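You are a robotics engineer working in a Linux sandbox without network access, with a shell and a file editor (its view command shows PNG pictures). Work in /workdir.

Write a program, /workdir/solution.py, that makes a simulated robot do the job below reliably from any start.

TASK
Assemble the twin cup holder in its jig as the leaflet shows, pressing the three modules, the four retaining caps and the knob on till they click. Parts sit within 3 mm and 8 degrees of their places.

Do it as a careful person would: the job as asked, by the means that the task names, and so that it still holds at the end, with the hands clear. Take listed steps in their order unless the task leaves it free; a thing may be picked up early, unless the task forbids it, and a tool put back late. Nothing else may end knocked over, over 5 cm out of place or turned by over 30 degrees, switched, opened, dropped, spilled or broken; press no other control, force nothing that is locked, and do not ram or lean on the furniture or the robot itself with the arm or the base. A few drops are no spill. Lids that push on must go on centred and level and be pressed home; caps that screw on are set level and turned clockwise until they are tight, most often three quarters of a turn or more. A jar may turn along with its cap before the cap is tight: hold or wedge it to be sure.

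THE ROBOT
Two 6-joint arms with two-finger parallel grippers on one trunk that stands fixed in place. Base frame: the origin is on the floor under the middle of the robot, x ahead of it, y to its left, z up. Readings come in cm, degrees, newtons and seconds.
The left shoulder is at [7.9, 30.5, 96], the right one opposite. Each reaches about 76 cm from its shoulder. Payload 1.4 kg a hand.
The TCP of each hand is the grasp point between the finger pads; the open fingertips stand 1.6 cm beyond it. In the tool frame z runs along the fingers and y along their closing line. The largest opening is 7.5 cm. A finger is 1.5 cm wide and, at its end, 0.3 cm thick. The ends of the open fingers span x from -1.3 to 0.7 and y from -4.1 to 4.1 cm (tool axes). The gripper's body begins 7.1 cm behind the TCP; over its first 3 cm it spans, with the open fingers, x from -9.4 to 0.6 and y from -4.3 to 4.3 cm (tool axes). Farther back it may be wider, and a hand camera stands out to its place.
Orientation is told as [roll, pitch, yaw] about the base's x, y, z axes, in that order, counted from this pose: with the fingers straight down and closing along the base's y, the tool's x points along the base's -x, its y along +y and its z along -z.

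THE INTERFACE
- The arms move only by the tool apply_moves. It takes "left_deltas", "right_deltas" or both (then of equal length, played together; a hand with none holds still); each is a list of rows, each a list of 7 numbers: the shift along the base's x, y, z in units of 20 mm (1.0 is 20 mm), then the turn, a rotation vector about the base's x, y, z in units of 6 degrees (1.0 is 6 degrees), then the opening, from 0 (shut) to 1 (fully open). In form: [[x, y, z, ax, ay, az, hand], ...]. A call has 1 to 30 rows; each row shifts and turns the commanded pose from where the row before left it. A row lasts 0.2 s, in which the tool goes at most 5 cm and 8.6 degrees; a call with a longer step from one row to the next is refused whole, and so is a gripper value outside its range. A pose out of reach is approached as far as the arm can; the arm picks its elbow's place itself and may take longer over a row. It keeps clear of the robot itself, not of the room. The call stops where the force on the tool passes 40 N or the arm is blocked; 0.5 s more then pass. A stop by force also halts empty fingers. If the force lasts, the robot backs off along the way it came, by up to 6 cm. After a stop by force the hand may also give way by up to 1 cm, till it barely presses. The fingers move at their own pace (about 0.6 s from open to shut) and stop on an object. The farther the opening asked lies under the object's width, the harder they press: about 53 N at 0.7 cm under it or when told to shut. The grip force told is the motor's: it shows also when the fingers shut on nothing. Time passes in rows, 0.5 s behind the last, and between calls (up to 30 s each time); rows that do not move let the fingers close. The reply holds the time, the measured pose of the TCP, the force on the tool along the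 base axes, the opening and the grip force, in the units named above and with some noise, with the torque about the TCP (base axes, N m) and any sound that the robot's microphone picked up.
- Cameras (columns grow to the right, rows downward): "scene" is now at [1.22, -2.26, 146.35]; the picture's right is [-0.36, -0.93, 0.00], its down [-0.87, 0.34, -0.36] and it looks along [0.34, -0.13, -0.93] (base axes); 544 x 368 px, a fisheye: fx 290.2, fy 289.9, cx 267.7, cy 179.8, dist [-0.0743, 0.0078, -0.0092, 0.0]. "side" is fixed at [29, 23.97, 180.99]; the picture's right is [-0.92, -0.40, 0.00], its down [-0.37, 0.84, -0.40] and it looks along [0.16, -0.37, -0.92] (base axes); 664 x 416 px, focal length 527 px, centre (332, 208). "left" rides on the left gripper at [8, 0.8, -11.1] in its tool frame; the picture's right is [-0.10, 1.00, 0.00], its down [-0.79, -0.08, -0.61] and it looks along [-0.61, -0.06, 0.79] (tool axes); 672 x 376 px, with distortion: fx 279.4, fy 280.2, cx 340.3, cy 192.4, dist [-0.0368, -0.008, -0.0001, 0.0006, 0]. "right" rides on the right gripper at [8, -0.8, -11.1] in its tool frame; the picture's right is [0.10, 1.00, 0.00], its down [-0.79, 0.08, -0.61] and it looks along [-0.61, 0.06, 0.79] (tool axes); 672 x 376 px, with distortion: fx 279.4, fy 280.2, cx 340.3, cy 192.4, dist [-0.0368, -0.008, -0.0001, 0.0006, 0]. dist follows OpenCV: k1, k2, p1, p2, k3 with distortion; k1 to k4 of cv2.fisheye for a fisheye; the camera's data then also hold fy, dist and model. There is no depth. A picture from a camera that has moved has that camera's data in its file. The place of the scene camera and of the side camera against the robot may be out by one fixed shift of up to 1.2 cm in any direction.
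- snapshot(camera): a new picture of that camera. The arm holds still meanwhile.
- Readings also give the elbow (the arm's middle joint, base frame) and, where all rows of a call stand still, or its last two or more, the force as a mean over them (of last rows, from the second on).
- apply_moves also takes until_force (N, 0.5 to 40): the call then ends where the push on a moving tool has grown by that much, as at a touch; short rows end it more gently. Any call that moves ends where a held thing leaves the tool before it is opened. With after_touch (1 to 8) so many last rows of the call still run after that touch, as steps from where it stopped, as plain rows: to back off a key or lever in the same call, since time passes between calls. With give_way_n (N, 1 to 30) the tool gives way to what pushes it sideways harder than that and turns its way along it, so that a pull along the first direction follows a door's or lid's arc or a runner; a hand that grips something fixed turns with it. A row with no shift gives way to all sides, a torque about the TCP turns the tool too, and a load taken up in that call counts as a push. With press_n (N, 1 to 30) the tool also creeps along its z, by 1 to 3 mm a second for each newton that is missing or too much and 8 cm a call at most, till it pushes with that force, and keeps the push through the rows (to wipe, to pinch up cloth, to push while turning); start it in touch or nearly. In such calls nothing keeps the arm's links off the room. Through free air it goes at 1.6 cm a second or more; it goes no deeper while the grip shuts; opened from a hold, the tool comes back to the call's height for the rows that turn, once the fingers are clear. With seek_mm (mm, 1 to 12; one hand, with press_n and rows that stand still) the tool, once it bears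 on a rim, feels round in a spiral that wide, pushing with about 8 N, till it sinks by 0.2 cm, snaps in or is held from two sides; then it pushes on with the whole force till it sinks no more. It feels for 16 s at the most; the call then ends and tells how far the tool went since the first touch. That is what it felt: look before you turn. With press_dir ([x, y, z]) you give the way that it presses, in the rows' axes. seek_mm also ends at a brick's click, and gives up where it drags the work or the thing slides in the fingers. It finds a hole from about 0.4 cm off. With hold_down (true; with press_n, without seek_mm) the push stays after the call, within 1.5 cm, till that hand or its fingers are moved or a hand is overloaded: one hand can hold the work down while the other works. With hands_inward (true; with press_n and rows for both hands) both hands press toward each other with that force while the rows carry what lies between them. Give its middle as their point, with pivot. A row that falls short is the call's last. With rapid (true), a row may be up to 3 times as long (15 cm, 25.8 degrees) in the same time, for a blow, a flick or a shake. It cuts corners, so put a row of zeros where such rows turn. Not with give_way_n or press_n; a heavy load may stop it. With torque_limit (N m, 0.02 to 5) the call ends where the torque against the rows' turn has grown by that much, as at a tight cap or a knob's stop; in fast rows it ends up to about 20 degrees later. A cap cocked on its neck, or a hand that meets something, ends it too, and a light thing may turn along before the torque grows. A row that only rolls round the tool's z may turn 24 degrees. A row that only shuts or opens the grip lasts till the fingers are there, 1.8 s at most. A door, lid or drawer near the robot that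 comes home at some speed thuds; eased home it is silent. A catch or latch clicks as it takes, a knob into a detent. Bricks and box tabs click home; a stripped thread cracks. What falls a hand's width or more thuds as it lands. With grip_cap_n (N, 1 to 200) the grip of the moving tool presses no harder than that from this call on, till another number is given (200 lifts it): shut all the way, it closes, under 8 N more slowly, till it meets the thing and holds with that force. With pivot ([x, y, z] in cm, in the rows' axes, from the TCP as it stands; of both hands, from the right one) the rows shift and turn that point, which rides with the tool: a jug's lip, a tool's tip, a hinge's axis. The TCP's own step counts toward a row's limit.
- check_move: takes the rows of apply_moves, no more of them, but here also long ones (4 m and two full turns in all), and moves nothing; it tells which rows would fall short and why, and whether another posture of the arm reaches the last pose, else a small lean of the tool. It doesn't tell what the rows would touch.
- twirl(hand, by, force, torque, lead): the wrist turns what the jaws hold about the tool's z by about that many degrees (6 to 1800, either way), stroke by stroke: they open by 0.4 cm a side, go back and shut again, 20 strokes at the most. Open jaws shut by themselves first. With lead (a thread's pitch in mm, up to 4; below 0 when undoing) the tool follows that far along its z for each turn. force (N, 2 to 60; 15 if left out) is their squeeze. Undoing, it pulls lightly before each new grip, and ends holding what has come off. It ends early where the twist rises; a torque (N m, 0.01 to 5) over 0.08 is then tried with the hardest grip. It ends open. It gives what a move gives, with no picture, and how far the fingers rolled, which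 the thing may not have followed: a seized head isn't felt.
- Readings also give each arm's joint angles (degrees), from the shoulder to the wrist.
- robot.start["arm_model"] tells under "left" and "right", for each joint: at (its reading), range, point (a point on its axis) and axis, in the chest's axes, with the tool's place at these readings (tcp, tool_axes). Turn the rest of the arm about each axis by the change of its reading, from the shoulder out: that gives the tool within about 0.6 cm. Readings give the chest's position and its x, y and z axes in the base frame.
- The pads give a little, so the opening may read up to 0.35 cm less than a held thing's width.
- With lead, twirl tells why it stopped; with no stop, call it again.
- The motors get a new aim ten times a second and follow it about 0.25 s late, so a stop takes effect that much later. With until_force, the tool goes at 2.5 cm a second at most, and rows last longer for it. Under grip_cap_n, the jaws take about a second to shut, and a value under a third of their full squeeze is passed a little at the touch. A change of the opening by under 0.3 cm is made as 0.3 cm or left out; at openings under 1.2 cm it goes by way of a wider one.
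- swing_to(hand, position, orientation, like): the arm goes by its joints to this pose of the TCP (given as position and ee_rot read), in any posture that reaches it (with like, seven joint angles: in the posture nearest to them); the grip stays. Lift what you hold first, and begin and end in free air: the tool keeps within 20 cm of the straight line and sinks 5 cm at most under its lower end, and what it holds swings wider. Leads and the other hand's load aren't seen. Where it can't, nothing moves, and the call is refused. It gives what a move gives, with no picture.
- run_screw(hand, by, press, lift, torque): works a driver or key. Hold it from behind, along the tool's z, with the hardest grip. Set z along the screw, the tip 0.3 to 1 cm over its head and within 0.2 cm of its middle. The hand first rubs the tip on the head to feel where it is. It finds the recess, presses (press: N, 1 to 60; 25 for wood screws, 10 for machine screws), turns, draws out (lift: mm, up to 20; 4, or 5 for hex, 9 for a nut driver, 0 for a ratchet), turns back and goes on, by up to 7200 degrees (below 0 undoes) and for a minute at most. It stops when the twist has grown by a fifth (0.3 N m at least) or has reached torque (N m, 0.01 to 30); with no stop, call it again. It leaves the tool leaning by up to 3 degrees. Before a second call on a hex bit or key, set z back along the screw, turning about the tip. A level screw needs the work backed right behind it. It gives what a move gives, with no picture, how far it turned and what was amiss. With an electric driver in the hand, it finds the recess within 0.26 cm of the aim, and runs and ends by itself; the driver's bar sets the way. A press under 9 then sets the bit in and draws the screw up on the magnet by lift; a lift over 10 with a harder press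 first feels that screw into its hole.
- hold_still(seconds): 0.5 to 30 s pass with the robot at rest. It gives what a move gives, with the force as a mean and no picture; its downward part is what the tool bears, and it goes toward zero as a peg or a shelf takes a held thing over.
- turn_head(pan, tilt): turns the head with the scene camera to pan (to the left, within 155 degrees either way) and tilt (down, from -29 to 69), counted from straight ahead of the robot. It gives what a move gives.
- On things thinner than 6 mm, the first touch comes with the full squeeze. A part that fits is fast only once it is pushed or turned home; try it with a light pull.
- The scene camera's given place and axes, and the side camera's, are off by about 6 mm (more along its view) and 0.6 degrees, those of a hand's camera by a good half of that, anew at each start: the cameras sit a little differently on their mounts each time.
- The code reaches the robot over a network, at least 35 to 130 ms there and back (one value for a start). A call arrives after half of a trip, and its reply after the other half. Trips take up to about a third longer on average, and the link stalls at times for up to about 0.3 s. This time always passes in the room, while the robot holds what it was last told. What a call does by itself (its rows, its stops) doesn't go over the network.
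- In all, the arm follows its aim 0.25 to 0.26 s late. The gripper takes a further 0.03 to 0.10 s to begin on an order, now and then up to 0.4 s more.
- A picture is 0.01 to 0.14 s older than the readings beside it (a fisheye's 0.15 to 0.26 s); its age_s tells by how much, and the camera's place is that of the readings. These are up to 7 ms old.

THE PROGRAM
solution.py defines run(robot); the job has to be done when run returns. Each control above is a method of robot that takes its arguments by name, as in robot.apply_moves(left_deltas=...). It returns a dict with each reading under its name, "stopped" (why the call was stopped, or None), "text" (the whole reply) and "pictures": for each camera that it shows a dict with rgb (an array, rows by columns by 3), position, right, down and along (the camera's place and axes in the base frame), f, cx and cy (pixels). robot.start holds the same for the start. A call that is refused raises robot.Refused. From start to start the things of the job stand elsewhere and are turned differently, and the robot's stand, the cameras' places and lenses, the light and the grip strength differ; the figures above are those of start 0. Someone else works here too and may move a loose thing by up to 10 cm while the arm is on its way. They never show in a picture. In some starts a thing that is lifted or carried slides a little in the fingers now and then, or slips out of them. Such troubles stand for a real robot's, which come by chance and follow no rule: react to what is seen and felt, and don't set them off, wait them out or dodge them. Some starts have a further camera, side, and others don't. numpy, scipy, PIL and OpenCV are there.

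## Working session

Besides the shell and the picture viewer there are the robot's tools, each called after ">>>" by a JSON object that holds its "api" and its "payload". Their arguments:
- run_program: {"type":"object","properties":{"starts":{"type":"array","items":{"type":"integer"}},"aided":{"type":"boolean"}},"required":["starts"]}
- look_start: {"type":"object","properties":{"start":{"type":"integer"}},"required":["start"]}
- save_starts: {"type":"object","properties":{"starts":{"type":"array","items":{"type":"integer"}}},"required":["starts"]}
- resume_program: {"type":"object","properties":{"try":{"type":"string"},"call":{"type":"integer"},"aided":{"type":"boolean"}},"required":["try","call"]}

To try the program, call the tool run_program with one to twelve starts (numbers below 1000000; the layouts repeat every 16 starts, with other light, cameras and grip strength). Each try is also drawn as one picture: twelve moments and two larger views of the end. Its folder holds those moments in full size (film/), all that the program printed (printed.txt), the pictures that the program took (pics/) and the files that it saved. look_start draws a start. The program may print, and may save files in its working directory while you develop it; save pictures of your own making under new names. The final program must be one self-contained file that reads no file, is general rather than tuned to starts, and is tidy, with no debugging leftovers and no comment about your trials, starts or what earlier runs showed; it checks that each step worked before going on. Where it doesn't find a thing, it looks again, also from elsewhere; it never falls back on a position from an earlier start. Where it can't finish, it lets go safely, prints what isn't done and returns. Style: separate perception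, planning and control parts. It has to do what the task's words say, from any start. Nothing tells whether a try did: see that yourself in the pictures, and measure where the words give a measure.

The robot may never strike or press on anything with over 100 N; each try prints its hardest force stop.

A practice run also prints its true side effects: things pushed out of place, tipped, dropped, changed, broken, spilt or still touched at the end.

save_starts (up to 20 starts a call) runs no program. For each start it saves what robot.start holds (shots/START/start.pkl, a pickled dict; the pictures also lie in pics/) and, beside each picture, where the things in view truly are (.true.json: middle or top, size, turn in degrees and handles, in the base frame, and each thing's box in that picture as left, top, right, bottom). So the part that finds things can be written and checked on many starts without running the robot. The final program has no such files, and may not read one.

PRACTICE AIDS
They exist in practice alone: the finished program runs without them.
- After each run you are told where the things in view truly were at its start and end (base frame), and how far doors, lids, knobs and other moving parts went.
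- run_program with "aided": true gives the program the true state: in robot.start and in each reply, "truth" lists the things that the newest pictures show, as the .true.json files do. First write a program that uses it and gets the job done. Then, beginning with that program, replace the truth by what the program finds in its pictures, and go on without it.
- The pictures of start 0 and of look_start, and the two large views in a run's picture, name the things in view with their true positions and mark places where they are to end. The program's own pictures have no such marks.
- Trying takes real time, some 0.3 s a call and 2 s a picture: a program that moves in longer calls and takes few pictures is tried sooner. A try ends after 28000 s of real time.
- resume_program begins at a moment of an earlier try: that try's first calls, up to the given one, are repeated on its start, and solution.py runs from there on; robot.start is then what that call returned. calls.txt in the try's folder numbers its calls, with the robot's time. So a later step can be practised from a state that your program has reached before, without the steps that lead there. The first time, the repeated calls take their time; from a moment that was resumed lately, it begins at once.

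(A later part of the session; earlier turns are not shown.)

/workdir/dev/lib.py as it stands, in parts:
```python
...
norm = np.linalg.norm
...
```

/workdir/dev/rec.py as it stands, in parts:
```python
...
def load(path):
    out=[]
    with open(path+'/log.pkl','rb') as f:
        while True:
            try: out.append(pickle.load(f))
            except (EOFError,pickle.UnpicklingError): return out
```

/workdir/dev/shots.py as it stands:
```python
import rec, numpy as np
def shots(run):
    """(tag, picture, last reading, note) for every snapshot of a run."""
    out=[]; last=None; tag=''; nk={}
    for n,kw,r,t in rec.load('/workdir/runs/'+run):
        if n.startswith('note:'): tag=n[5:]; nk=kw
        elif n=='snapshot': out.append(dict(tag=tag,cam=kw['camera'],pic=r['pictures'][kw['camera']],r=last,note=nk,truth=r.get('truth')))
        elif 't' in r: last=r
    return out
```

```bash
cd /workdir/dev; cat src/80* src/85* src/90*
```

```text
# ======================================================================================
# Control: fitting a held part
# ======================================================================================

DOWN = -Z_AXIS


class Fitter:
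    """Brings a held part into its place. The arm is soft, so the housing's walls can guide the part."""

    INSET = 0.25
    # For parts that go in level: how well they are aimed, and how deep they are once they have found their way.
    LEVEL = {"mat": (0.15, 0.6), "ring": (0.08, 0.3), "bezel": (0.06, 0.5), "cap": (0.06, 0.3), "knob": (0.06, 0.3),
             "dimmer": (0.06, 0.35), "lamp": (0.06, 0.35), "charger": (0.06, 0.35)}

    def __init__(self, hold, move, hands, watcher):
        self.hold, self.arm, self.kind = hold, hold.arm, hold.part.kind
        self.hands, self.watcher, self.space = hands, watcher, hands.space(hold.part)
        self.goal, self.release = move.goal, move.release
        self.mouth = lifted(self.goal, self.kind.entry)

    def offset(self, point=(0, 0, 0)):
        """Where a point of the part is, in the part's axes, from where it is as the part enters."""
        return carry(inverse(self.mouth) @ self.hold.now, point) - point

    def above(self, more=0.0):
        """The tool's pose with the part clear over its place."""
        return lifted(self.mouth, 0.9 + more) @ inverse(self.hold.pose)

    def _close_in(self):
        """Comes down from well above the place, once the housing and the part have shown together."""
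        for aside, more in ((0, 3), (0, 6), (6, 4), (-6, 4)):
            stand = shift(*aside * self.watcher.world.housing[:3, 1]) @ self.above(more)
            if self.space.cost(self.arm.hand, stand[None], lift=0.0)[0] >= NEVER:
                continue
            self.hands.travel(self.arm, stand, self.hold)
            anchored, held = self.watcher.over_housing(self.hold, 1.5, 0.8)
            if self.kind.flat and not held:
                raise Setback(f"a {self.kind.name} does not sit in the fingers as it should")
            if anchored:
                self.arm.slide(self.above(2.0 * bool(aside)))
                return
        raise Setback("the housing can't be made out")

    def _hover(self, landing, point, height, tolerance):
        """Brings the part to where the shoulder alone will lower it to a pose."""
        held = self.hold.pose @ shift(*point)
        start = self.arm.arc(landing @ inverse(self.hold.pose), held[:3, 3], height) @ held
        return self.arm.trim(held, start, tolerance)

    def _touch(self, point, depth, force=1.0):
        """Lowers the part till a point of it is so deep, or till it rests on something."""
        on_tool = carry(self.hold.pose, point)
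        self.arm.lower(on_tool, self.offset(point)[2] + depth, force)
        if self.offset(point)[2] > 0.05 - depth / 2:
            self.arm.lower(on_tool, self.offset(point)[2] + depth, force + 1.2)

    def _sink(self, force):
        """Pushes the part straight down to where it is let go."""
        arm, now = self.arm, self.hold.now
        end = lifted(self.goal, self.release - 0.1)
        tools = straight(now, end, 0.45) @ inverse(self.hold.pose)
        arm.push(arm.readings_for(tools), [force * DOWN] * len(tools), self.hold.pose[:3, 3])

    def _sound(self):
        """Rests the part on the housing beside its place: one camera alone can't tell how far away it is."""
        level, point = self.watcher.world.top_level(), self.hold.pose[:3, 3]
        spot = plan_sounding(self.space, self.hold, self.goal, level)
        if spot is not None:
            high = self.above()[2, 3]
            self.arm.slide(lifted(spot, self.mouth[2, 3] + 0.9 - level) @ inverse(self.hold.pose), 0.15)
            self._hover(spot, np.zeros(3), 0.8, 0.2)
            self.arm.lower(point, self.hold.now[2, 3] - level + 0.2, 2.0)
            self.watcher.resting(self.hold, level)
            self.arm.slide(lifted(self.arm.tool, high - self.arm.tool[2, 3]), 0.2)
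            self.arm.slide(self.above(), 0.15)

    def _corners(self):
        """The corners that may go first, those best that the arm reaches with ease and the camera sees."""
        def drawback(signs):
            tool = self.mouth @ self.kind.tilted(signs) @ inverse(self.hold.pose)
            return self.space.posture_cost(self.arm.hand, tool)[0] - self.mouth[:3, :2] @ signs @ tool[:3, 0]
        ranked = sorted(self.kind.corners, key=drawback)
        return [np.array(signs) for signs in ranked[:2] if drawback(signs) < drawback(ranked[0]) + 8]

    def _corner_first(self, signs):
        """Dips one corner of the tilted part into the pocket, slides it against the walls and rights it."""
        arm, way, corner = self.arm, np.r_[signs, 0.0], self.kind.corner(signs)

        def at(height, share, inset=0.0):
            return self.mouth @ shift(*(height * Z_AXIS - inset * way)) @ self.kind.tilted(signs, share)

        self._hover(at(-0.1, 1, self.INSET), corner, 0.55, 0.12)
        log(' hover', signs, self.offset(corner) * (*signs, 1))  #dbg
        self._touch(corner, 0.15)
        inside = -self.offset(corner)[:2] * signs
        log(' touch', self.offset(corner) * (*signs, 1))  #dbg
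        if inside.min() < 0.03 or inside.max() > 0.55:
            return False
        point, push = carry(self.hold.pose, corner), self.mouth[:3, :3] @ unit(way)
        for force in (2.3, 3.3, 4.3):
            step = arm.wrist_step(point, self.mouth[:3, :2] @ (signs * (inside + 0.03)) + 0.1 * DOWN) * (0, 1, 0, 1, 1, 0)
            step[1] = max(step[1], 0.05)
            forces = np.outer((1.5, 1.5, 2, 2.5), DOWN) + np.outer((0.5, 0.9, 1, 1), force * push)
            arm.push([arm.q + step] * 4, forces, point, 0)
            inside = -self.offset(corner)[:2] * signs
            log(' bias', force, self.offset(corner) * (*signs, 1))  #dbg
            if inside.max() < 0:
                break
        if inside.min() < -0.7:
            return False
        depth = self.offset(corner)[2]
        poses = [at(depth - lower, share) for lower, share in zip((0.03, 0.08, 0.15, 0.25, 0.4), (0.8, 0.6, 0.4, 0.2, 0))]
        arm.push(arm.readings_for(np.array(poses) @ inverse(self.hold.pose)),
                 3 * DOWN + np.outer((1, 1, 0.9, 0.6, 0.2), min(force, 3) * push), point, 0)
        log(' right', self.offset())  #dbg
        self._sink(3.0)
        log(' sunk', self.offset())  #dbg
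        return self.offset()[2] < -0.6

    def _level(self, aside):
        """Lowers the level part, aimed so far aside, and stirs it if it comes to rest too high."""
        origin, (tolerance, deep) = np.zeros(3), self.LEVEL[self.kind.name]
        self._hover(self.mouth @ shift(*aside), origin, 0.35, tolerance)
        log(' hover', self.offset())  #dbg
        self._touch(origin, deep + 0.1)
        log(' touch', self.offset())  #dbg
        for radius in (0.15, 0.25):
            if self.offset()[2] > -deep:
                self.arm.stir(self.hold.pose[:3, 3], radius, 1.5, 0.5 * (self.kind.shape.radius > 6))
                log(' stir', self.offset())  #dbg
        if self.offset()[2] > -deep:
            return False
        if self.offset()[2] > 0.2 + self.release - self.kind.entry:
            self._sink(2.0)
            log(' sunk', self.offset())  #dbg
        return True

    def _seen_inside(self):
        """Whether the picture shows the part within its place."""
        self.arm.relax()
        self.watcher.over_housing(self.hold)
        offset = self.offset()
        log(' seen', offset)  #dbg
        return norm(offset[:2]) < 0.35 and offset[2] < -min(0.3, 0.5 * self.kind.entry)

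    def insert(self):
        """Tries till the part has gone in. Parts with a bevel go in level, the others corner first."""
        self._close_in()
        aside = np.zeros(2)
        for attempt in range(6):
            self.watcher.over_housing(self.hold)
            if not self.kind.flat and attempt % 3 == 0:
                self._sound()
                self.watcher.over_housing(self.hold)
            if self.kind.name in self.LEVEL and not (self.kind.corners and attempt % 3 == 2):
                felt = self._level(aside)
            else:
                corners = self._corners()
                felt = self._corner_first(corners[attempt % len(corners)])
            seen = self._seen_inside()
            log('ATTEMPT', self.kind.name, attempt, felt, seen)  #dbg
            if seen:
                return
            aside = -0.1 * unit(self.offset()[:2])
            self.arm.slide(self.above(), 0.2)
        raise Setback(f"a {self.kind.name} won't go into its place")


# ======================================================================================
# Control: handling the parts
# ======================================================================================

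CLICK_FORCES = (10, 18, 24, 29, 33, 37, 41)


class Handler:
    """Brings loose parts into the housing, move by move, and checks each move."""

    def __init__(self, hands, watcher, scout):
        self.hands, self.watcher, self.scout, self.world = hands, watcher, scout, hands.world
        self.lost_at = None     # where a part that is missing was last known to be
        self.trying = None      # the hand and the tool pose of the step in hand

    def _lose(self, part, place):
        """Forgets where a part is, so that it is searched for."""
        self.world.parts.remove(part)
        self.lost_at = place
        return Setback(f"a {part.kind.name} is not where it should be")

    def _approach(self, part):
        """Plans the part's next move and hovers over it, till the plan holds for what the hand sees there."""
        for _ in range(5):
            space = self.hands.space(part)
            move = plan_move(space, self.world, part)
            log('plan', part.kind.name, move.hand, 'drag' * (move.drag is not None), 'lean', round(lean_of(part.pose @ move.grasp)), round(lean_of(move.goal @ move.grasp)), 'cost', float(move.cost), 'place', move.place, move.release, 'pad', carry(move.grasp, PAD))  #dbg
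            if move.cost >= NEVER:
                raise Setback(f"a {part.kind.name} lies out of reach")
            arm, planned, gripping = self.hands.arms[move.hand], part.pose @ move.grasp, move.drag is None
            opening, before = move.width + gripping * OPENING_MARGIN, part.pose
            hover = lifted(planned, max(HOVER, np.ptp(carry(before, part.kind.shape.vertices)[:, 2]) + 3) if gripping else 3.5)
            self.trying = arm.hand, planned
            hidden = space.blind(hover, carry(planned, PAD)) and self.hands.face(part.middle, 22, hands=[arm.hand])
            if not hidden:
                self.hands.travel(arm, hover, opening=opening)
            if not self.watcher.locate(arm, part):
                raise self._lose(part, part.middle)
            if part.kind.two_faced and part.certainty < 0.2:
                self.scout.inspect(part)
                part.certainty = max(part.certainty, 0.2)
                continue
            change = gap(part.pose @ move.grasp, planned)
            if not gripping:
                move.grasp = inverse(part.pose) @ shift(*change[:3]) @ planned
            cost = self.hands.space(part).cost(move.hand, (part.pose @ move.grasp)[None], opening)[0]
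            if norm(change[:3]) < 1.5 and norm(change[3:]) < 12 and cost < NEVER:
                if hidden:
                    self.hands.travel(arm, hover, opening=opening)
                    self.watcher.anchor(arm, arm.look())
                return arm, move
        raise Setback(f"no grasp of a {part.kind.name} holds good")

    @staticmethod
    def _descend(arm, tool, point):
        """Comes down on a pose from above, aimed by a point on the tool."""
        arm.slide(lifted(tool, 1.8))
        arm.trim(shift(*point), lifted(tool, 1.8) @ shift(*point), 0.2)
        arm.slide(tool, 0.15)
        short = carry(arm.tool, point)[2] - carry(tool, point)[2]
        if short > 0.25:
            arm.lower(point, short, 0.3)

    def _drag(self, arm, part, move):
        start = part.pose @ move.grasp
        tip = TIP - np.sign(start[2, 1]) * Y_AXIS * move.width / 2
        self._descend(arm, lifted(start, 0.3), tip)
        arm.lower(tip, 0.8, 2.0)
        log(' on', gap(arm.tool @ shift(*tip), start @ shift(*tip)))  #dbg
        tools = straight(arm.tool, shift(*move.drag) @ lifted(start, -0.2), 0.6)
        arm.push(arm.readings_for(tools), [2.5 * DOWN + unit(move.drag)] * len(tools), tip)
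        log(' dragged', gap(arm.tool @ shift(*tip), start @ shift(*tip)), move.drag)  #dbg
        arm.relax()
        arm.rise(HOVER)
        self._lose(part, part.middle + 0.6 * move.drag)

    def _pick(self, arm, part, move):
        tool = part.pose @ move.grasp
        self._descend(arm, tool, PAD)
        if part.kind.flat:
            arm.lower(PAD, max(arm.tool[2, 3] - tool[2, 3], 0) + 0.1, 0.7)
        log(' at', gap(tool @ shift(*PAD), arm.tool @ shift(*PAD)))  #dbg
        held = inverse(arm.tool) @ part.pose
        arm.set_grip(0)
        log(' grip', arm.width, move.width)  #dbg
        if abs(arm.width + 0.12 - move.width) > 0.3:
            arm.set_grip(move.width + OPENING_MARGIN)
            arm.rise(HOVER)
            raise Setback(f"the grip missed a {part.kind.name}")
        return Hold(arm, part, pinched(held, move.grasp), arm.width)

    def _release(self, hold):
        arm = hold.arm
        arm.relax()
        hold.part.pose = hold.now
        arm.set_grip(hold.width + 0.1 + RELEASE_MARGIN)
        arm.rise(HOVER)

    def _set_down(self, hold, goal):
        arm, kind = hold.arm, hold.part.kind
        tool = goal @ inverse(hold.pose)
        self.hands.travel(arm, lifted(tool, 2.0), hold)
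        arm.slide(tool, 0.15)
        arm.lower(hold.pose[:3, 3], hold.now[2, 3] - goal[2, 3] + 0.1, 0.5)
        log(' set', gap(hold.now, goal))  #dbg
        self._release(hold)
        hold.part.pose = settled(kind, hold.part.pose, carry(goal, kind.shape.vertices)[:, 2].min())

    def _put_back(self, hold, origin):
        """Ends a hold after a setback: the part goes back where it came from, unless it has left the fingers."""
        for _ in range(4):
            if hold.firm:
                with suppress(Halted):
                    self._set_down(hold, origin)
        if not hold.arm.grip:
            self._lose(hold.part, carry(hold.now, hold.part.kind.shape.centre))
            self._release(hold)

    def _poke(self, part, goal, forces):
        """Presses a part that sits in its place down with the fingertips; gives the arm that did it."""
        kind, space = part.kind, self.hands.space(part)
        body = kind.shape.prisms[0].vertices()
        top = kind.shape.skin[np.abs(kind.shape.skin[:, 2] - body[:, 2].max()) < 0.05].mean(0)
        shaft, proud = kind.height - top[2], max(part.pose[2, 3] - goal[2, 3], 0)
        opening = 0.95 * (shaft > 0.5)
        cost, tool, hand = min(((*plan_poke(space, hand, carry(lifted(goal, 0.3), top), opening), hand) for hand in HANDS),
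                               key=lambda option: option[0])
        if cost >= NEVER:
            raise Setback(f"a {kind.name} can't be pressed home")
        arm, tool = self.hands.arms[hand], lifted(tool, proud - 0.3)
        self.trying = hand, tool
        self.hands.travel(arm, lifted(tool, shaft + 1.5), opening=opening)
        self.watcher.anchor(arm, arm.look(), [(kind.shape, part.pose)], part)
        arm.trim(shift(*TIP_EDGE), lifted(tool, shaft + 0.5) @ shift(*TIP_EDGE), 0.1)
        if opening:
            arm.slide(arm.arc(tool, TIP_EDGE, 0.5), 0.1)
        arm.lower(TIP_EDGE, arm.tool[2, 3] - tool[2, 3] + 0.2, 1.0)
        arm.lower(TIP_EDGE, arm.tool[2, 3] - tool[2, 3] + proud + 0.1, 3.0)
        log(' poke', hand, cost, lean_of(tool), carry(inverse(goal) @ arm.tool, TIP_EDGE) - top)  #dbg
        arm.press(TIP_EDGE, forces)
        arm.rise(HOVER)
        return arm

    def _fit(self, hold, move):
        """Puts a held part into its place and sees that it is home. Else it stays loose where it is."""
        arm, part, kind = hold.arm, hold.part, hold.part.kind
        self.trying, clicks = (arm.hand, move.goal @ move.grasp), self.hands.clicks
        Fitter(hold, move, self.hands, self.watcher).insert()
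        if kind.stud and self.hands.clicks == clicks:
            arm.press(hold.pose[:3, 3], CLICK_FORCES[:4])
        self._release(hold)
        for pokes in range(4):
            sighting, step = self.watcher.in_place(arm, part, move.place)
            there = sighting.fit.support > 0.35 and norm(step[:2]) < 0.4
            if self.hands.clicks > clicks if kind.clicks else there and step[2] < 0.3 and norm(step[3:]) < 6:
                part.pose, part.place = move.goal, move.place
                return
            part.pose = nudge(move.goal, step) if there else part.pose
            if not there or pokes == 3 or kind.name in ("ring", "bezel"):
                break
            arm = self._poke(part, move.goal, CLICK_FORCES if kind.clicks else (6,))
        raise Setback(f"a {kind.name} won't go home")

    def _carry(self, arm, part, move):
        hold, origin = self._pick(arm, part, move), part.pose
        try:
            arm.rise(4.0)
            if not self.watcher.in_hand(hold, arm.look(), 1.5) and part.kind.flat:
                raise Setback(f"a {part.kind.name} does not sit in the fingers as it should")
            if move.place is None:
                self._set_down(hold, move.goal)
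            else:
                self._fit(hold, move)
        except Setback:
            self._put_back(hold, origin)
            raise

    def advance(self, part):
        """Makes the next move on a part's way into the housing. What fails is tried another way next time."""
        self.trying = None
        try:
            arm, move = self._approach(part)
            (self._carry if move.drag is None else self._drag)(arm, part, move)
        except Setback:
            self.world.failures += filter(None, [self.trying])
            raise


# ======================================================================================
# The job
# ======================================================================================

class Job:
    """Works through the leaflet."""

    MOVES_PER_PART = 14

    def __init__(self, robot):
        arms = {hand: Arm(robot, hand) for hand in HANDS}
        for arm in arms.values():
            arm.take_over()
        self.world = World(find_housing(robot, arms))
        self.hands, self.watcher = Hands(arms, self.world), Watcher(self.world)
        self.scout = Scout(self.hands, self.watcher)
        self.handler = Handler(self.hands, self.watcher, self.scout)

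    def _next_part(self, kind):
        """The loose part of a kind that lies nearest to the housing. One that has gone astray is searched for first."""
        world, place, self.handler.lost_at = self.world, self.handler.lost_at, None
        if world.missing(kind) and (place is not None or not world.loose(kind)):
            self.scout.search(kind, place)
        if not world.loose(kind):
            raise Impasse(f"a {kind.name} is nowhere to be seen")
        return min(world.loose(kind), key=lambda part: norm(part.middle - world.housing[:3, 3]))

    def fit_one(self, kind):
        """Brings one more part of a kind into the housing."""
        wanted, trouble = len(self.world.free_places(kind)) - 1, "it takes too many moves"
        for _ in range(self.MOVES_PER_PART):
            try:
                self.handler.advance(self._next_part(kind))
            except Setback as setback:
                log('SETBACK', repr(setback))  #dbg
                trouble = setback
            if len(self.world.free_places(kind)) == wanted:
                return
        raise Impasse(f"a {kind.name} does not get into the housing ({trouble})")

    def assemble(self):
        self.scout.take_stock()
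        for kind in KINDS.values():
            while self.world.free_places(kind):
                self.fit_one(kind)

    def remaining(self):
        return ", ".join(f"{count} x {kind.name}" for kind in KINDS.values()
                         if (count := len(self.world.free_places(kind))))

    def withdraw(self):
        """Takes both hands clear of the work."""
        for _ in range(3):
            with suppress(Halted):
                self.hands.park()


def run(robot):
    try:
        job = Job(robot)
    except (Impasse, Setback) as trouble:
        print(f"Nothing is assembled: {trouble}.")
        return
    try:
        job.assemble()
        print("The cup holder is assembled.")
    except Impasse as trouble:
        print(f"Not finished: {trouble}. Still to be fitted: {job.remaining()}.")
    job.withdraw()
```

```bash
cd /workdir/dev; cat /tmp/t.py; echo ------; cat hd.py; echo -----; cat ed.py; echo ----; cat exp_debug.py; echo ----; cat sm.py; cat plan_test.py
```

```text
from vf import *
D=pickle.load(open('hd.pkl','rb')); rng=np.random.default_rng(1)
def match(finder,kind,where,poses,field,n=160):
    p,shape=finder.picture,kind.shape
    index=edges_in_view(p,shape,where,finder._in_the_way(shape,where)); index=index[::len(index)//n+1]
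    _,normals=p.normals(carry(where,shape.points[index]),shape.tangents[index]@where[:3,:3].T)
    c,r=np.clip(p.project(carry(poses,shape.points[index]))+.5,0,p.size-1).astype(int).T
    a=2*np.arctan2(normals[:,1],normals[:,0])
    return (np.cos(a)@field[0][r,c]+np.sin(a)@field[1][r,c])/len(index)
res=[]
for d in D:
    if d['kind']!='bezel': continue
    kind=KINDS['bezel']; tool=d['tool']; p=d['pic']; finder=Finder(p,[(HOUSING,d['fixed'][0][1])]); out=[]
    for trial in range(3):
        now=tool@d['init']; pinch=carry(tool,PAD); y=tool[:3,1]; x=unit(np.cross(y,now[:3,2])); ax=np.array([x,y,now[:3,2]]).T
        if trial:
            s=rng.normal(0,1,6)*[.4,.03,.1,3,3,1]; now=shift(*pinch)@nudge(np.eye(4),np.r_[ax@s[:3],ax@s[3:]])@shift(*-pinch)@now
        about=lever(pinch-now[:3,3]); prior=about.T@spread((.4,.05,.4),(4,5,4),tool[:3,:3])@about
        t0=time.process_time()
        def poses(S): return shift(*pinch)@pose(Rotation.from_rotvec(S[:,3:]@ax.T,degrees=True).as_matrix(),S[:,:3]@ax.T)@shift(*-pinch)@now
        field=[cv2.GaussianBlur(f,(0,0),1.5) for f in finder.edges]
        sig=np.array([.5,.05,.12,4,4,1.3]); S=rng.normal(0,1,(4000,6))*sig*np.where(rng.random((4000,1))<.25,[1,1,1,3,2,1],1)
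        for shrink in (.3,.15,.07):
            sc=match(finder,kind,now,poses(S),field); top=S[np.argsort(-sc)[:100]]
            S=np.vstack([top,np.repeat(top,20,0)+rng.normal(0,1,(2000,6))*sig*shrink])
        sc=match(finder,kind,now,poses(S),field); top=S[np.argsort(-sc)]; ch=[]
        for s in top:
            if len(ch)<6 and all(norm((s-c)/sig)>.6 for c in ch): ch.append(s)
        R=[finder.judge(kind,w,prior,.15).fit for w in poses(np.array(ch))]; k=int(np.argmax([r.support for r in R]))
        out.append(f'{R[k].support:.2f}({k})'); res.append(R[k].support)
    print(d['name'],'lean',round(lean_of(tool)),d['sup'],'->',*out,round(time.process_time()-t0,1))
print(np.mean(np.array(res)>.55))
------
"""hd.py RUN...: collects first-look pictures of held flat parts into hd.pkl"""
from vf import *
import glob,re
out=[]
for run in sys.argv[1:]:
  for d in sorted(glob.glob(f'/workdir/runs/{run}_*')):
    name=d.split('/')[-1]; F=None; prev=''; st=sorted(glob.glob(d+'/state_*'),key=lambda f:int(f.split('_')[-1][:-4]))
    for l in open(d+'/out.txt'):
        w=l.replace('[','').replace(']','').split()
        if len(w)<2: continue
        if w[1]=='plan': kind=w[2]; hand=w[3]
        if w[1]=='STATE': cur=w[2]
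        if w[1]=='held' and prev=='grip' and kind in ('bezel','ring','mat'):
            F=F or fits(name); kw,p=F[int(w[2][1:])]; W,C=state(f'{name}/state_{cur}.pkl'); tool=p.pose@inverse(C[hand].camera())
            found=inverse(tool)@kw['bodies'][0][1]; step=np.array(w[5:11],float); init=nudge(found,-step) if kind!='ring' else None
            if kind=='ring': continue
            out.append(dict(name=name[:3]+'/'+name[9:]+w[2],kind=kind,pic=p,tool=tool,init=init,sup=float(w[3]),fixed=[(('H' if s is HOUSING else None),x) for s,x in W.fixed()][:1]))
        if w[1] in('grip','held'): prev=w[1]
pickle.dump(out,open('hd.pkl','wb')); print(len(out))
-----
import glob
def path(f): return glob.glob('/workdir/dev/src/'+f+'*')[0]
def sub(f,old,new):
    s=open(path(f)).read()
    if old not in s: print('MISSING',f,old[:70]); return
    open(path(f),'w').write(s.replace(old,new,1))
def between(f,a,b,new):
    s=open(path(f)).read()
    try: i=s.index(a); j=s.index(b,i) if b else len(s)
    except ValueError: print('MISSING',f,a[:50],b and b[:40]); return
    open(path(f),'w').write(s[:i]+new+s[j:])
----
# ---- development harness
import os,pickle,traceback,time,rec,json
START=int(os.getcwd().split('start')[-1].split('_')[0])
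CFG=json.load(open('/workdir/dev/cfg.json'))
def save_state(job,robot):
    arms=job.hands.arms; keep={h:(a.robot,a.reply) for h,a in arms.items()}
    for a in arms.values(): a.robot=None; a.reply={k:v for k,v in a.reply.items() if k!='pictures'}
    S=dict(H=job.world.housing,parts=[(p.kind.name,p.pose,p.certainty,p.place) for p in job.world.parts],arms={h:({k:v for k,v in a.__dict__.items() if k!='calibration'},a.calibration.__dict__) for h,a in arms.items()})
    pickle.dump(S,open(f'state_{robot.n}.pkl','wb'))
    for h,a in arms.items(): a.robot,a.reply=keep[h]
    log('STATE',robot.n,'cpu',time.process_time(),'MB',__import__('resource').getrusage(0).ru_maxrss//1024)
def load_state(robot,path):
    S=pickle.load(open(path,'rb')); job=Job.__new__(Job); arms={}
    for h,(d,c) in S['arms'].items():
        a=arms[h]=Arm.__new__(Arm); a.__dict__.update(d); a.robot=robot; a.calibration=Calibration.__new__(Calibration); a.calibration.__dict__.update(c)
    job.world=World(S['H']); job.world.parts=[Part(KINDS[n],w,c,p) for n,w,c,p in S['parts']]
    job.hands,job.watcher=Hands(arms,job.world),Watcher(job.world); job.scout=Scout(job.hands,job.watcher); job.handler=Handler(job.hands,job.watcher,job.scout)
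    return job
def run(robot):
    robot=rec.Rec(robot); plan=CFG.get(str(START),CFG.get('all'))
    try:
        if CFG.get('resume'): robot.n=int(CFG['resume'].split('_')[-1][:-4]); job=load_state(robot,CFG['resume'])
        else: job=Job(robot); robot.note('H',H=job.world.housing); job.scout.take_stock(); save_state(job,robot)
        log('STOCK',[(k.name,job.world.missing(k)) for k in KINDS.values() if job.world.missing(k)])
        for name in plan or [k.name for k in KINDS.values() for _ in job.world.free_places(k)]:
            if name=='far':
                far=lambda p:min(norm(p.middle[:2]-BASE[h][:2]) for h in HANDS)
                for n in range(3):
                    p=max(job.world.loose(),key=far); log('FAR',p.kind.name,far(p))
                    if far(p)<65: break
                    job.handler.advance(p)
                    if job.world.missing(p.kind): job.scout.search(p.kind,job.handler.lost_at)
            else: job.fit_one(KINDS[name]); log('DONE',name)
            save_state(job,robot)
        job.hands.park(); log('END')
    except Exception:
        log('CRASH',traceback.format_exc()[-900:]); print(traceback.format_exc()[-200:])
----
"""python sm.py RUN: one-line-per-start summary"""
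import sys,glob,re
for d in sorted(glob.glob(f'/workdir/runs/{sys.argv[1]}_*')):
    out=[]; att=0; plans=0
    for l in open(d+'/out.txt'):
        w=l.split()
        if len(w)<2: continue
        if w[1]=='plan': plans+=1
        if w[1]=='ATTEMPT': att+=1
        if w[1]=='DONE': out.append(f'{w[2][:2]}{plans}/{att}'); att=plans=0
        if w[1]=='SETBACK': out.append(f'<{w[0]} '+re.sub(r'.*\(.(.*).\)',r'\1',l.strip())[:44]+'>')
        if w[1]=='HALT': out.append(f'<{w[0]} HALT {" ".join(w[2:5])}>')
        if w[1] in('CRASH','END','REFUSED'): out.append(w[1]+w[0])
    print(d.split('/')[-1],*out)
from dv import *
lay=pickle.load(open('lay.pkl','rb')); rng=np.random.default_rng(0)
def cals():
    out={}
    for h in HANDS:
        c=Calibration(h,Fit(camera_mount(h),1,1,np.eye(6))); c.values[9:15]=rng.normal(0,1,6)*[1,.6,.5,2.5,2,2]; out[h]=c
    return out
def world_of(st):
    H,P=lay[st]; H=H.copy(); H[2,3]=HOUSING_TOP; w=World(H)
    for k,c,yaw,size in P:
        K=KINDS[kind_of(k)]; w.parts.append(Part(K,K.lying(1 if K.module else 0,yaw,c)))
    return w
if __name__=='__main__':
  for st in map(int,sys.argv[1:]):
    w=world_of(st); C=cals(); t0=time.time(); line=[]
    for K in KINDS.values():
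        while w.loose(K):
            p=min(w.loose(K),key=lambda p:norm(p.middle-w.housing[:3,3])); txt=''
            for n in range(6):
                m=plan_move(Space(w,C,p),w,p)
                if m.cost>=NEVER or n==5: txt+=f' FAIL({p.pose[0,3]:.0f},{p.pose[1,3]:.0f})'; p.place=w.free_places(K)[0]; p.pose=w.housing@K.places[p.place]; break
                txt+=f' {"D"*(m.drag is not None)}{m.hand[0].upper()}{lean_of(p.pose@m.grasp):.0f}>{lean_of(m.goal@m.grasp):.0f}'+(f'[{m.cost:.0f}]' if n==0 else '')
                p.pose=m.goal
                if m.place is not None: p.place=m.place; txt+=f'^{m.release}' if m.release else ''; break
                p.pose=settled(K,m.goal)
            if txt.count('>')>1+K.module or 'FAIL' in txt or m.cost>10: line.append(K.name[:4]+txt)
    print(st,f'{time.time()-t0:.0f}s',' |'.join(line),flush=True)
```

```bash
cd /workdir/dev; cat pl.py; python pl.py 020 | cut -c1-200 | head -70; grep -h -B3 -A2 "left the tool" /workdir/runs/0*/out.txt | cut -c1-150 | head -60
```

```text
"""pl.py RUN: 'placed' records by kind"""
import sys,glob,collections
R=collections.defaultdict(list)
for d in sorted(glob.glob(f'/workdir/runs/{sys.argv[1]}_*')):
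    kind=None; prev=[]
    for l in open(d+'/out.txt'):
        w=l.replace('[','').replace(']','').split()
        if len(w)<2: continue
        if w[1]=='plan': kind=w[2]
        if w[1]=='placed':
            A=prev[1]=='anchor' and prev[0]==w[0] and float(prev[3])
            R[kind].append((float(w[3]),f"{d.split('start')[1]}{w[2]}:{w[3]}/{w[4]}/{w[5]}z{w[8]}"+(f'(A{A})' if not A or A<.66 else '')))
        prev=w
for k,v in R.items():
    v.sort(); print(k,len(v),'median',v[len(v)//2][0],*[s for _,s in v[:8]])
mat 15 median 0.61 25#31:.43/.81/129z-.13 19#29:.47/.82/131z-.18 25#56:.47/.84/143z-.14 17#34:.56/.87/160z-.14 20#40:.56/.85/165z-.22 21#30:.58/.86/147z-.20 27#32:.58/.78/180z-.13 18#30:.61/.87/167z-.
grip 43 median 0.74 22#135:.02/.38/42z.01(A0.37) 25#91:.07/.41/71z.03 25#88:.21/.46/65z1.28 19#89:.60/.70/44z.02 20#108:.61/.73/55z-.04 17#120:.62/.80/50z-.18 18#93:.64/.78/68z-.05 18#128:.66/.80/64z-
dimmer 14 median 0.76 25#195:.60/.81/72z-.02 17#185:.63/.83/72z-.04 18#171:.64/.85/72z-.03 19#166:.69/.86/73z-.04 22#176:.71/.91/70z-.06 25#192:.74/.79/82z1.46 27#191:.74/.89/71z-.08 17#182:.76/.81/80
lamp 14 median 0.85 22#197:.59/.80/49z-.02 25#215:.61/.80/49z-.03 27#214:.62/.82/49z-.08 17#215:.63/.88/49z-.05 18#192:.67/.85/47z-.02 20#193:.71/.85/48z-.07 19#186:.79/.82/60z1.60 25#212:.85/.90/60z1
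charger 14 median 0.7 19#215:.57/.83/109z-.15 27#239:.63/.77/114z.63 20#214:.64/.80/120z1.22 22#217:.64/.82/150z1.16 22#220:.66/.81/121z-.24 25#234:.66/.83/120z1.17 17#235:.68/.81/118z-.25 17#232:.70/
ring 14 median 0.86 22#246:.84/.86/390z.02(A0.64) 17#278:.85/.88/403z-.03 20#305:.85/.88/375z.00 27#260:.85/.88/384z-.06 18#233:.86/.89/388z.03(A0.61) 18#277:.86/.86/340z.03 20#230:.86/.89/405z-.02 25
bezel 7 median 0.51 22#274:.28/.66/413z-.12 18#295:.42/.68/614z-.06 25#287:.48/.69/397z-.19 17#318:.51/.71/468z.95 17#329:.66/.72/695z-.06 19#264:.66/.67/594z-.17 20#372:.70/.70/698z-.15
cap 24 median 0.9 22#348:.05/.05/63z.60(A0.19) 18#382:.63/.63/65z.10 17#399:.76/.76/68z.11 20#435:.79/.79/63z.09 25#317:.82/.82/62z.25(A0.65) 19#308:.84/.84/63z.11(A0.65) 19#326:.84/.84/63z.12 17#371:
knob 6 median 0.77 25#370:.61/.61/79z.01 18#436:.64/.64/80z.05(A0.62) 17#421:.73/.73/81z.14(A0.65) 19#343:.77/.77/77z-.19 22#367:.81/.81/78z.16 20#450:.82/.82/78z.04
547  at [-.06 -.00 .03 -.10 .67 .00]
548  grip 4.53 4.55
550   held #127 .82 78 [-.04 .07 -.04 -.07 .07 .03]
558   HALT stopped in row 2 (right hand): the held thing left the tool; the commanded pose is now the measured one [5.71 5.04 3.00 -7.46 -3.35 17.00]
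559 SETBACK Halted('stopped in row 2 (right hand): the held thing left the tool; the commanded pose is now the measured one')
563   anchor #128 .94 417 [-.09 -.03 -.07 .41 .21 .19]
563   cand dimmer .73 .56 [-9.03 -17.15 -5.00] False
--
1469   held #269 .19 760 [.05 .00 .02 -.34 1.22 .34]
1492  hover [3.02 2.35 .06]
1494  touch [3.33 2.43 -.95]
1498   HALT stopped in row 11 (right hand): the held thing left the tool; the commanded pose is now the measured one [.22 1.20 1.38 .62 2.76 .87]
1498 SETBACK Halted('stopped in row 11 (right hand): the held thing left the tool; the commanded pose is now the measured one')
1502   anchor #270 .41 339 [.00 -.07 .01 .08 -.81 .30]
1507   anchor #271 .59 321 [-.06 -.21 .19 -.79 .45 .67]
--
431  at [-.22 -.30 .12 -.09 .49 -.39]
432  grip 1.71 1.80
434   held #115 .75 83 [.00 .03 .00 .01 .03 .01]
441   HALT stopped in row 1 (left hand): the held thing left the tool; the commanded pose is now the measured one [-.63 4.18 -1.72 -3.05 .43 .98]
445 SETBACK Halted('stopped in row 1 (left hand): the held thing left the tool; the commanded pose is now the measured one')
449   anchor #116 .92 137 [-.06 .01 .30 -.37 .08 .69]
449   cand grip finger .87 .37 [-19.06 -10.77 -4.76] False
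--
1063   locate ring #243  .91 1.00 .30 [.05 -.15 -.24 -.02 .13 -.00]
1069  at [.20 -.14 .17 -.19 -.50 -.00]
1070  grip .49 .60
1072   HALT stopped in row 6 (left hand): the held thing left the tool; the commanded pose is now the measured one [.01 -2.38 -.52 .55 -.01 .01]
1076 SETBACK Halted('stopped in row 6 (left hand): the held thing left the tool; the commanded pose is now the measured one')
1078   anchor #244 .89 290 [.01 .06 -.10 .10 -.01 .20]
1078   cand ring .93 1.00 [-18.52 17.18 -5.59] False
```

```bash
cd /workdir/dev; python - <<'E'
import glob,collections
R=collections.defaultdict(list)
for d in sorted(glob.glob('/workdir/runs/020_*')):
    kind=None;fitted=False
    for l in open(d+'/out.txt'):
        w=l.replace('[','').replace(']','').split()
        if len(w)<2: continue
        if w[1]=='plan': kind=w[2]
        if w[1]=='anchor' and kind: 
            R[kind].append((float(w[3]),int(w[4]),d.split('start')[1]+w[2],[float(x) for x in w[5:11]]))
import numpy as np
for k,v in R.items():
    s=np.array([x[0] for x in v]); print(k,len(v),np.histogram(s,[0,.3,.45,.55,.65,.75,1.01])[0])
for k in ('ring','bezel'):
    print(k,*[f'{x[2]}:{x[0]}/{x[1]}/{np.linalg.norm(x[3][:3]):.1f}' for x in R[k] if x[0]<.66])
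E
awk '$1>=1330 && $1<=1700' /workdir/runs/020_start20/out.txt | grep -v trim | cut -c1-110 | grep -n -A45 "plan bezel" | head -75
```

```text
mat 87 [ 0  0  0  0  0 87]
grip 326 [  0   1   0   0   1 324]
dimmer 76 [ 0  0  0  0  0 76]
lamp 64 [ 0  0  0  0  0 64]
charger 72 [ 0  0  0  0  0 72]
ring 154 [  0   0   1   6  41 106]
bezel 86 [ 4  1  8  9 18 46]
cap 192 [ 1  0 12 56 99 24]
knob 66 [ 0  0  1 30 23 12]
ring 18#222:0.61/322/0.1 18#226:0.57/338/0.0 18#230:0.63/302/0.2 18#232:0.61/368/0.3 22#225:0.54/387/0.4 22#245:0.64/353/0.2 27#251:0.62/321/0.2
bezel 17#305:0.0/0/0.0 17#309:0.65/81/0.3 17#311:0.54/101/0.4 18#286:0.52/189/0.3 19#248:0.64/296/0.1 19#255:0.41/187/2.8 20#318:0.56/218/1.2 20#322:0.6/130/0.4 20#326:0.52/162/0.3 20#328:0.53/179/0.3 20#330:0.51/213/0.3 20#334:0.47/192/0.4 20#336:0.55/147/0.4 20#338:0.63/126/2.1 20#340:0.54/153/0.3 20#342:0.52/145/0.1 20#348:0.62/194/0.7 20#350:0.63/234/2.1 20#357:0.0/0/0.0 22#253:0.0/0/0.0 25#273:0.64/163/0.1 25#276:0.0/0/0.0 25#278:0.64/149/0.6
32:1380 plan bezel right  lean 25 25 cost 25.24 place None .00 pad [-10.56 .00 .66]
33-1386   locate bezel #306  .68 1.72 1.00 [.18 .13 .06 -.17 -.12 -.24]
34-1395  at [.32 .29 .20 .14 -.34 .17]
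35-1396  grip 2.05 2.07
36-1401   slipped .34 .47
37-1401   held #307 .34 614 [.05 -.14 .14 .09 .71 .70]
38-1407  set [.11 -.29 .03 -.39 -.02 -.28]
39-1413 SETBACK Setback('a bezel does not sit in the fingers as it should')
40:1413 plan bezel right drag lean 23 23 cost 27.47 place None .00 pad [-8.46 .15 .58]
41-1417   locate bezel #308  .49 .44 1.00 [-.34 .20 -.02 -.12 -.18 1.59]
42-1417 SETBACK Setback('a bezel is not where it should be')
43-1423   anchor #309 .77 286 [-.09 -.00 -.09 -.10 .14 .13]
44-1423   cand bezel .81 1.54 [3.58 15.81 -5.71] False
45-1423   cand bezel .46 .02 [7.80 9.00 -5.82] True
46-1423   cand bezel .29 .08 [9.55 20.19 -5.77] True
47:1423 plan bezel right drag lean 30 30 cost 27.81 place None .00 pad [-8.58 .18 .62]
48-1429   locate bezel #310  .65 .94 .30 [-.06 -.07 -.10 .01 -.09 -.00]
49-1437  on [-.16 -.13 -.12 -.26 .45 -.03]
50-1440  dragged [-1.23 -6.43 -.04 .73 -.92 .40] [-1.66 -6.80 .00]
51-1448   anchor #311 .75 314 [-.11 .04 -.08 -.02 .03 .17]
52-1448   cand bezel .84 1.58 [9.67 15.01 -5.74] False
53-1448   cand bezel .38 .02 [2.75 10.90 -5.70] True
54-1448   cand bezel .33 .06 [13.75 8.08 -5.79] True
55-1448   cand bezel .29 .36 [-.94 18.92 -5.74] True
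56:1448 plan bezel right  lean 50 50 cost 19.87 place None .00 pad [-5.70 4.87 .75]
57-1457   locate bezel #312  .78 1.92 .30 [.01 -.06 -.12 -.17 .14 .06]
58-1464  at [-.25 .09 -.02 -.24 1.15 .09]
59-1465  grip 2.01 2.15
60-1470   slipped .37 .44
61-1470   held #313 .37 658 [.02 .19 .21 -1.86 .44 -.84]
62-1475  set [-.08 -.06 .07 -.21 -.42 .09]
63-1479 SETBACK Setback('a bezel does not sit in the fingers as it should')
64:1479 plan bezel right  lean 35 35 cost 20.80 place None .00 pad [-10.56 .00 .71]
65-1483   locate bezel #314  .71 1.72 1.00 [.23 -.24 -.01 -.05 -.03 -2.15]
66-1491  at [.07 .15 .05 -.12 .03 .15]
67-1492  grip 2.01 2.07
68-1495   held #315 .64 645 [.16 .00 -.05 -.30 -.45 -.41]
69-1504  set [-.30 .18 -.03 .01 .28 -.10]
70:1507 plan bezel left  lean 15 15 cost 7.90 place 0 .00 pad [-5.70 -4.87 .59]
71-1517   locate bezel #316  .82 1.60 1.00 [.14 -.08 -.13 .39 .06 -.61]
72-1523  at [.03 -.11 .04 -.04 .28 -.06]
73-1524  grip 2.01 2.15
74-1526   held #317 .77 568 [-.16 -.15 .03 .25 -.57 1.58]
75-1533   anchor #318 .56 218 [-.27 .64 1.00 -.28 3.72 -.27]
76-1533   held #319 .68 567 [-.01 -.01 .01 .00 .01 .04]
77-1535   anchor #320 .79 138 [.18 -.21 .25 .74 2.26 .44]
78-1535   held #321 .76 570 [.01 -.01 .01 -.08 -.03 .06]
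79-1538   anchor #322 .60 130 [-.22 .17 .24 -.49 .16 -.25]
80-1538   held #323 .68 565 [-.08 .01 -.20 -.50 -1.75 .16]
81-1539  hover [.02 .02 .26]
82-1542  touch [-.11 -.07 -.23]
83-1546  stir [-.12 -.02 -.26]
84-1550  stir [-.17 -.16 -.90]
85-1552  sunk [-.28 -.25 -2.00]
86-1552   anchor #324 .69 86 [.15 .07 .27 .00 -2.48 .89]
87-1552   held #325 .70 537 [-.09 -.00 -.18 -.14 -1.90 .15]
88-1552  seen [-.34 -.27 -1.70]
89-1552 ATTEMPT bezel 0 True False
90-1555   anchor #326 .52 162 [-.03 .17 .26 -1.08 1.10 .26]
91-1555   held #327 .71 548 [.00 .00 .04 -.20 .12 .02]
92-1567  hover [-.06 .04 .12]
93-1570  touch [.04 -.10 -.25]
94-1574  stir [.03 -.01 -.31]
95-1578  stir [.08 .10 -.32]
96-1579   anchor #328 .53 179 [.24 .02 -.19 -1.03 -.04 .32]
97-1579   held #329 .70 526 [-.04 .03 -.20 -1.02 -1.41 -.01]
98-1579  seen [.73 .99 1.35]
99-1579 ATTEMPT bezel 1 False False
100-1581   anchor #330 .51 213 [-.06 -.03 -.30 -.61 .50 -.03]
101-1581   held #331 .73 531 [.01 .00 .06 .33 .12 -.18]
102-1595  hover [.27 .47 1.90]
103-1598  touch [.01 .13 -1.43]
104-1599  sunk [-.73 -.75 -2.96]
105-1600   anchor #332 .90 72 [-.15 .34 .81 -.33 1.12 .08]
106-1600   held #333 .71 508 [-.05 .02 -.18 -.66 -1.37 .06]
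```

```bash
cd /workdir/dev; cat rec.py | head -50; cat calls.py
```

```text
"""Development wrapper: records every call and reply to log.pkl."""
import pickle, time, atexit
class Rec:
    def __init__(s, robot):
        s._r=robot; s.start=robot.start; s.Refused=robot.Refused; s.log=[('start',{},robot.start,0.0)]; s.t0=time.time()
        s.f=open('log.pkl','wb'); pickle.dump(s.log[0],s.f); s.n=0; s.t=0
        import dbg; dbg.ROBOT[0]=s
    def __getattr__(s,name):
        fn=getattr(s._r,name)
        def call(**kw):
            s.n+=1
            r=fn(**kw)
            q=dict(r); s.t=r.get('t',s.t)
            pickle.dump((name,kw,q,time.time()-s.t0),s.f); s.f.flush()
            return r
        return call
    def note(s,tag,**kw):
        pickle.dump(('note:'+tag,kw,{},time.time()-s.t0),s.f); s.f.flush()
def load(path):
    out=[]
    with open(path+'/log.pkl','rb') as f:
        while True:
            try: out.append(pickle.load(f))
            except (EOFError,pickle.UnpicklingError): return out
"""python calls.py RUN t0 t1 [every]: readings of the calls in a time span"""
from dv import *
L=rec.load('/workdir/runs/'+sys.argv[1]); t0,t1=map(float,sys.argv[2:4]); ev=int(sys.argv[4]) if len(sys.argv)>4 else 1; k=0
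for n,kw,r,t in L:
    if 't' in r and t0<=r['t']<=t1:
        k+=1
        if (k-1)%ev: continue
        h='left' if 'left_deltas' in kw or kw.get('hand',kw.get('camera'))=='left' else 'right'
        rows=np.array(kw.get(h+'_deltas',[[0]*7]))
        print(f"{r['t']:.0f}",n[:5],h[0],len(rows),np.round(rows[:,:6].sum(0)*np.repeat([2,6],3),1),r[h+'_position'],r[h+'_joint angles'],r[h+'_wrist_force'],r[h+'_width'],(r['stopped'] or '')[:70])
```

```bash
cd /workdir/dev; cat > bend.py <<'E'
"""bend.py RUN...: attempt success by elbow bend"""
from dv import *
import glob,collections
R=collections.defaultdict(list)
for run in sys.argv[1:]:
  for d in sorted(glob.glob(f'/workdir/runs/{run}_*')):
    T=[]
    with open(d+'/log.pkl','rb') as f:
        while True:
            try: n,kw,r,t=pickle.load(f)
            except Exception: break
            if n=='apply_moves':
                h='left' if 'left_deltas' in kw else 'right'; T.append((r['t'],r[h+'_joint angles'][3]-13.79))
    T=np.array(T)
    for l in open(d+'/out.txt'):
        w=l.split()
        if len(w)>3 and w[1]=='ATTEMPT':
            b=T[np.abs(T[:,0]-float(w[0])).argmin(),1]; R[w[2]].append((b,w[-1]=='True'))
edges=[0,30,40,50,60,75,180]
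for k,v in R.items():
    v=np.array(v); print(k,*[f'{a}-{b}:{int(v[(v[:,0]>=a)&(v[:,0]<b),1].sum())}/{((v[:,0]>=a)&(v[:,0]<b)).sum()}' for a,b in zip(edges,edges[1:])])
E
python bend.py 019 020; python calls.py 020_start20 1574 1582 | cut -c1-220
```

```text
mat 0-30:1/3 30-40:5/8 40-50:2/2 50-60:3/4 60-75:13/14 75-180:3/6
grip 0-30:1/4 30-40:8/8 40-50:15/17 50-60:29/37 60-75:20/21 75-180:5/5
dimmer 0-30:0/1 30-40:2/7 40-50:8/10 50-60:3/3 60-75:0/0 75-180:0/0
lamp 0-30:0/0 30-40:0/0 40-50:2/3 50-60:9/10 60-75:2/2 75-180:0/0
charger 0-30:0/0 30-40:0/0 40-50:0/0 50-60:3/3 60-75:7/11 75-180:2/3
ring 0-30:0/0 30-40:1/8 40-50:8/23 50-60:2/8 60-75:9/32 75-180:4/4
bezel 0-30:1/5 30-40:0/6 40-50:1/2 50-60:1/1 60-75:0/0 75-180:8/23
cap 0-30:3/10 30-40:3/6 40-50:6/6 50-60:8/12 60-75:9/10 75-180:5/5
knob 0-30:0/0 30-40:3/4 40-50:3/13 50-60:2/4 60-75:0/0 75-180:0/0
1578 apply l 17 [ 0.1  0.  -0.   0.3 -0.   0.1] [45.55, -3.65, 84.93] [41.8, 67.3, 0.0, 29.2, 75.1, 83.5, -46.8] [3.1, -3.6, 6.8] 2.01 
1579 apply l 1 [ 0.8 -1.   2.1 -3.1 -2.3  0.6] [46.34, -4.27, 86.13] [41.7, 68.7, 0.0, 23.6, 76.8, 83.5, -46.7] [-5.0, 3.1, -0.5] 2.01 
1581 apply l 5 [-0.8  0.5 -0.4  2.9  1.5 -1.4] [46.08, -3.96, 85.67] [41.9, 69.5, 0.0, 23.2, 77.9, 84.1, -47.3] [-3.4, 2.9, -1.2] 2.01 
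1582 apply l 2 [ 0.1 -0.2 -0.1 -1.5  0.7  0.8] [46.21, -4.07, 85.18] [41.8, 70.5, 0.0, 22.3, 77.7, 83.9, -47.3] [-3.9, 4.1, -1.9] 2.01 
```

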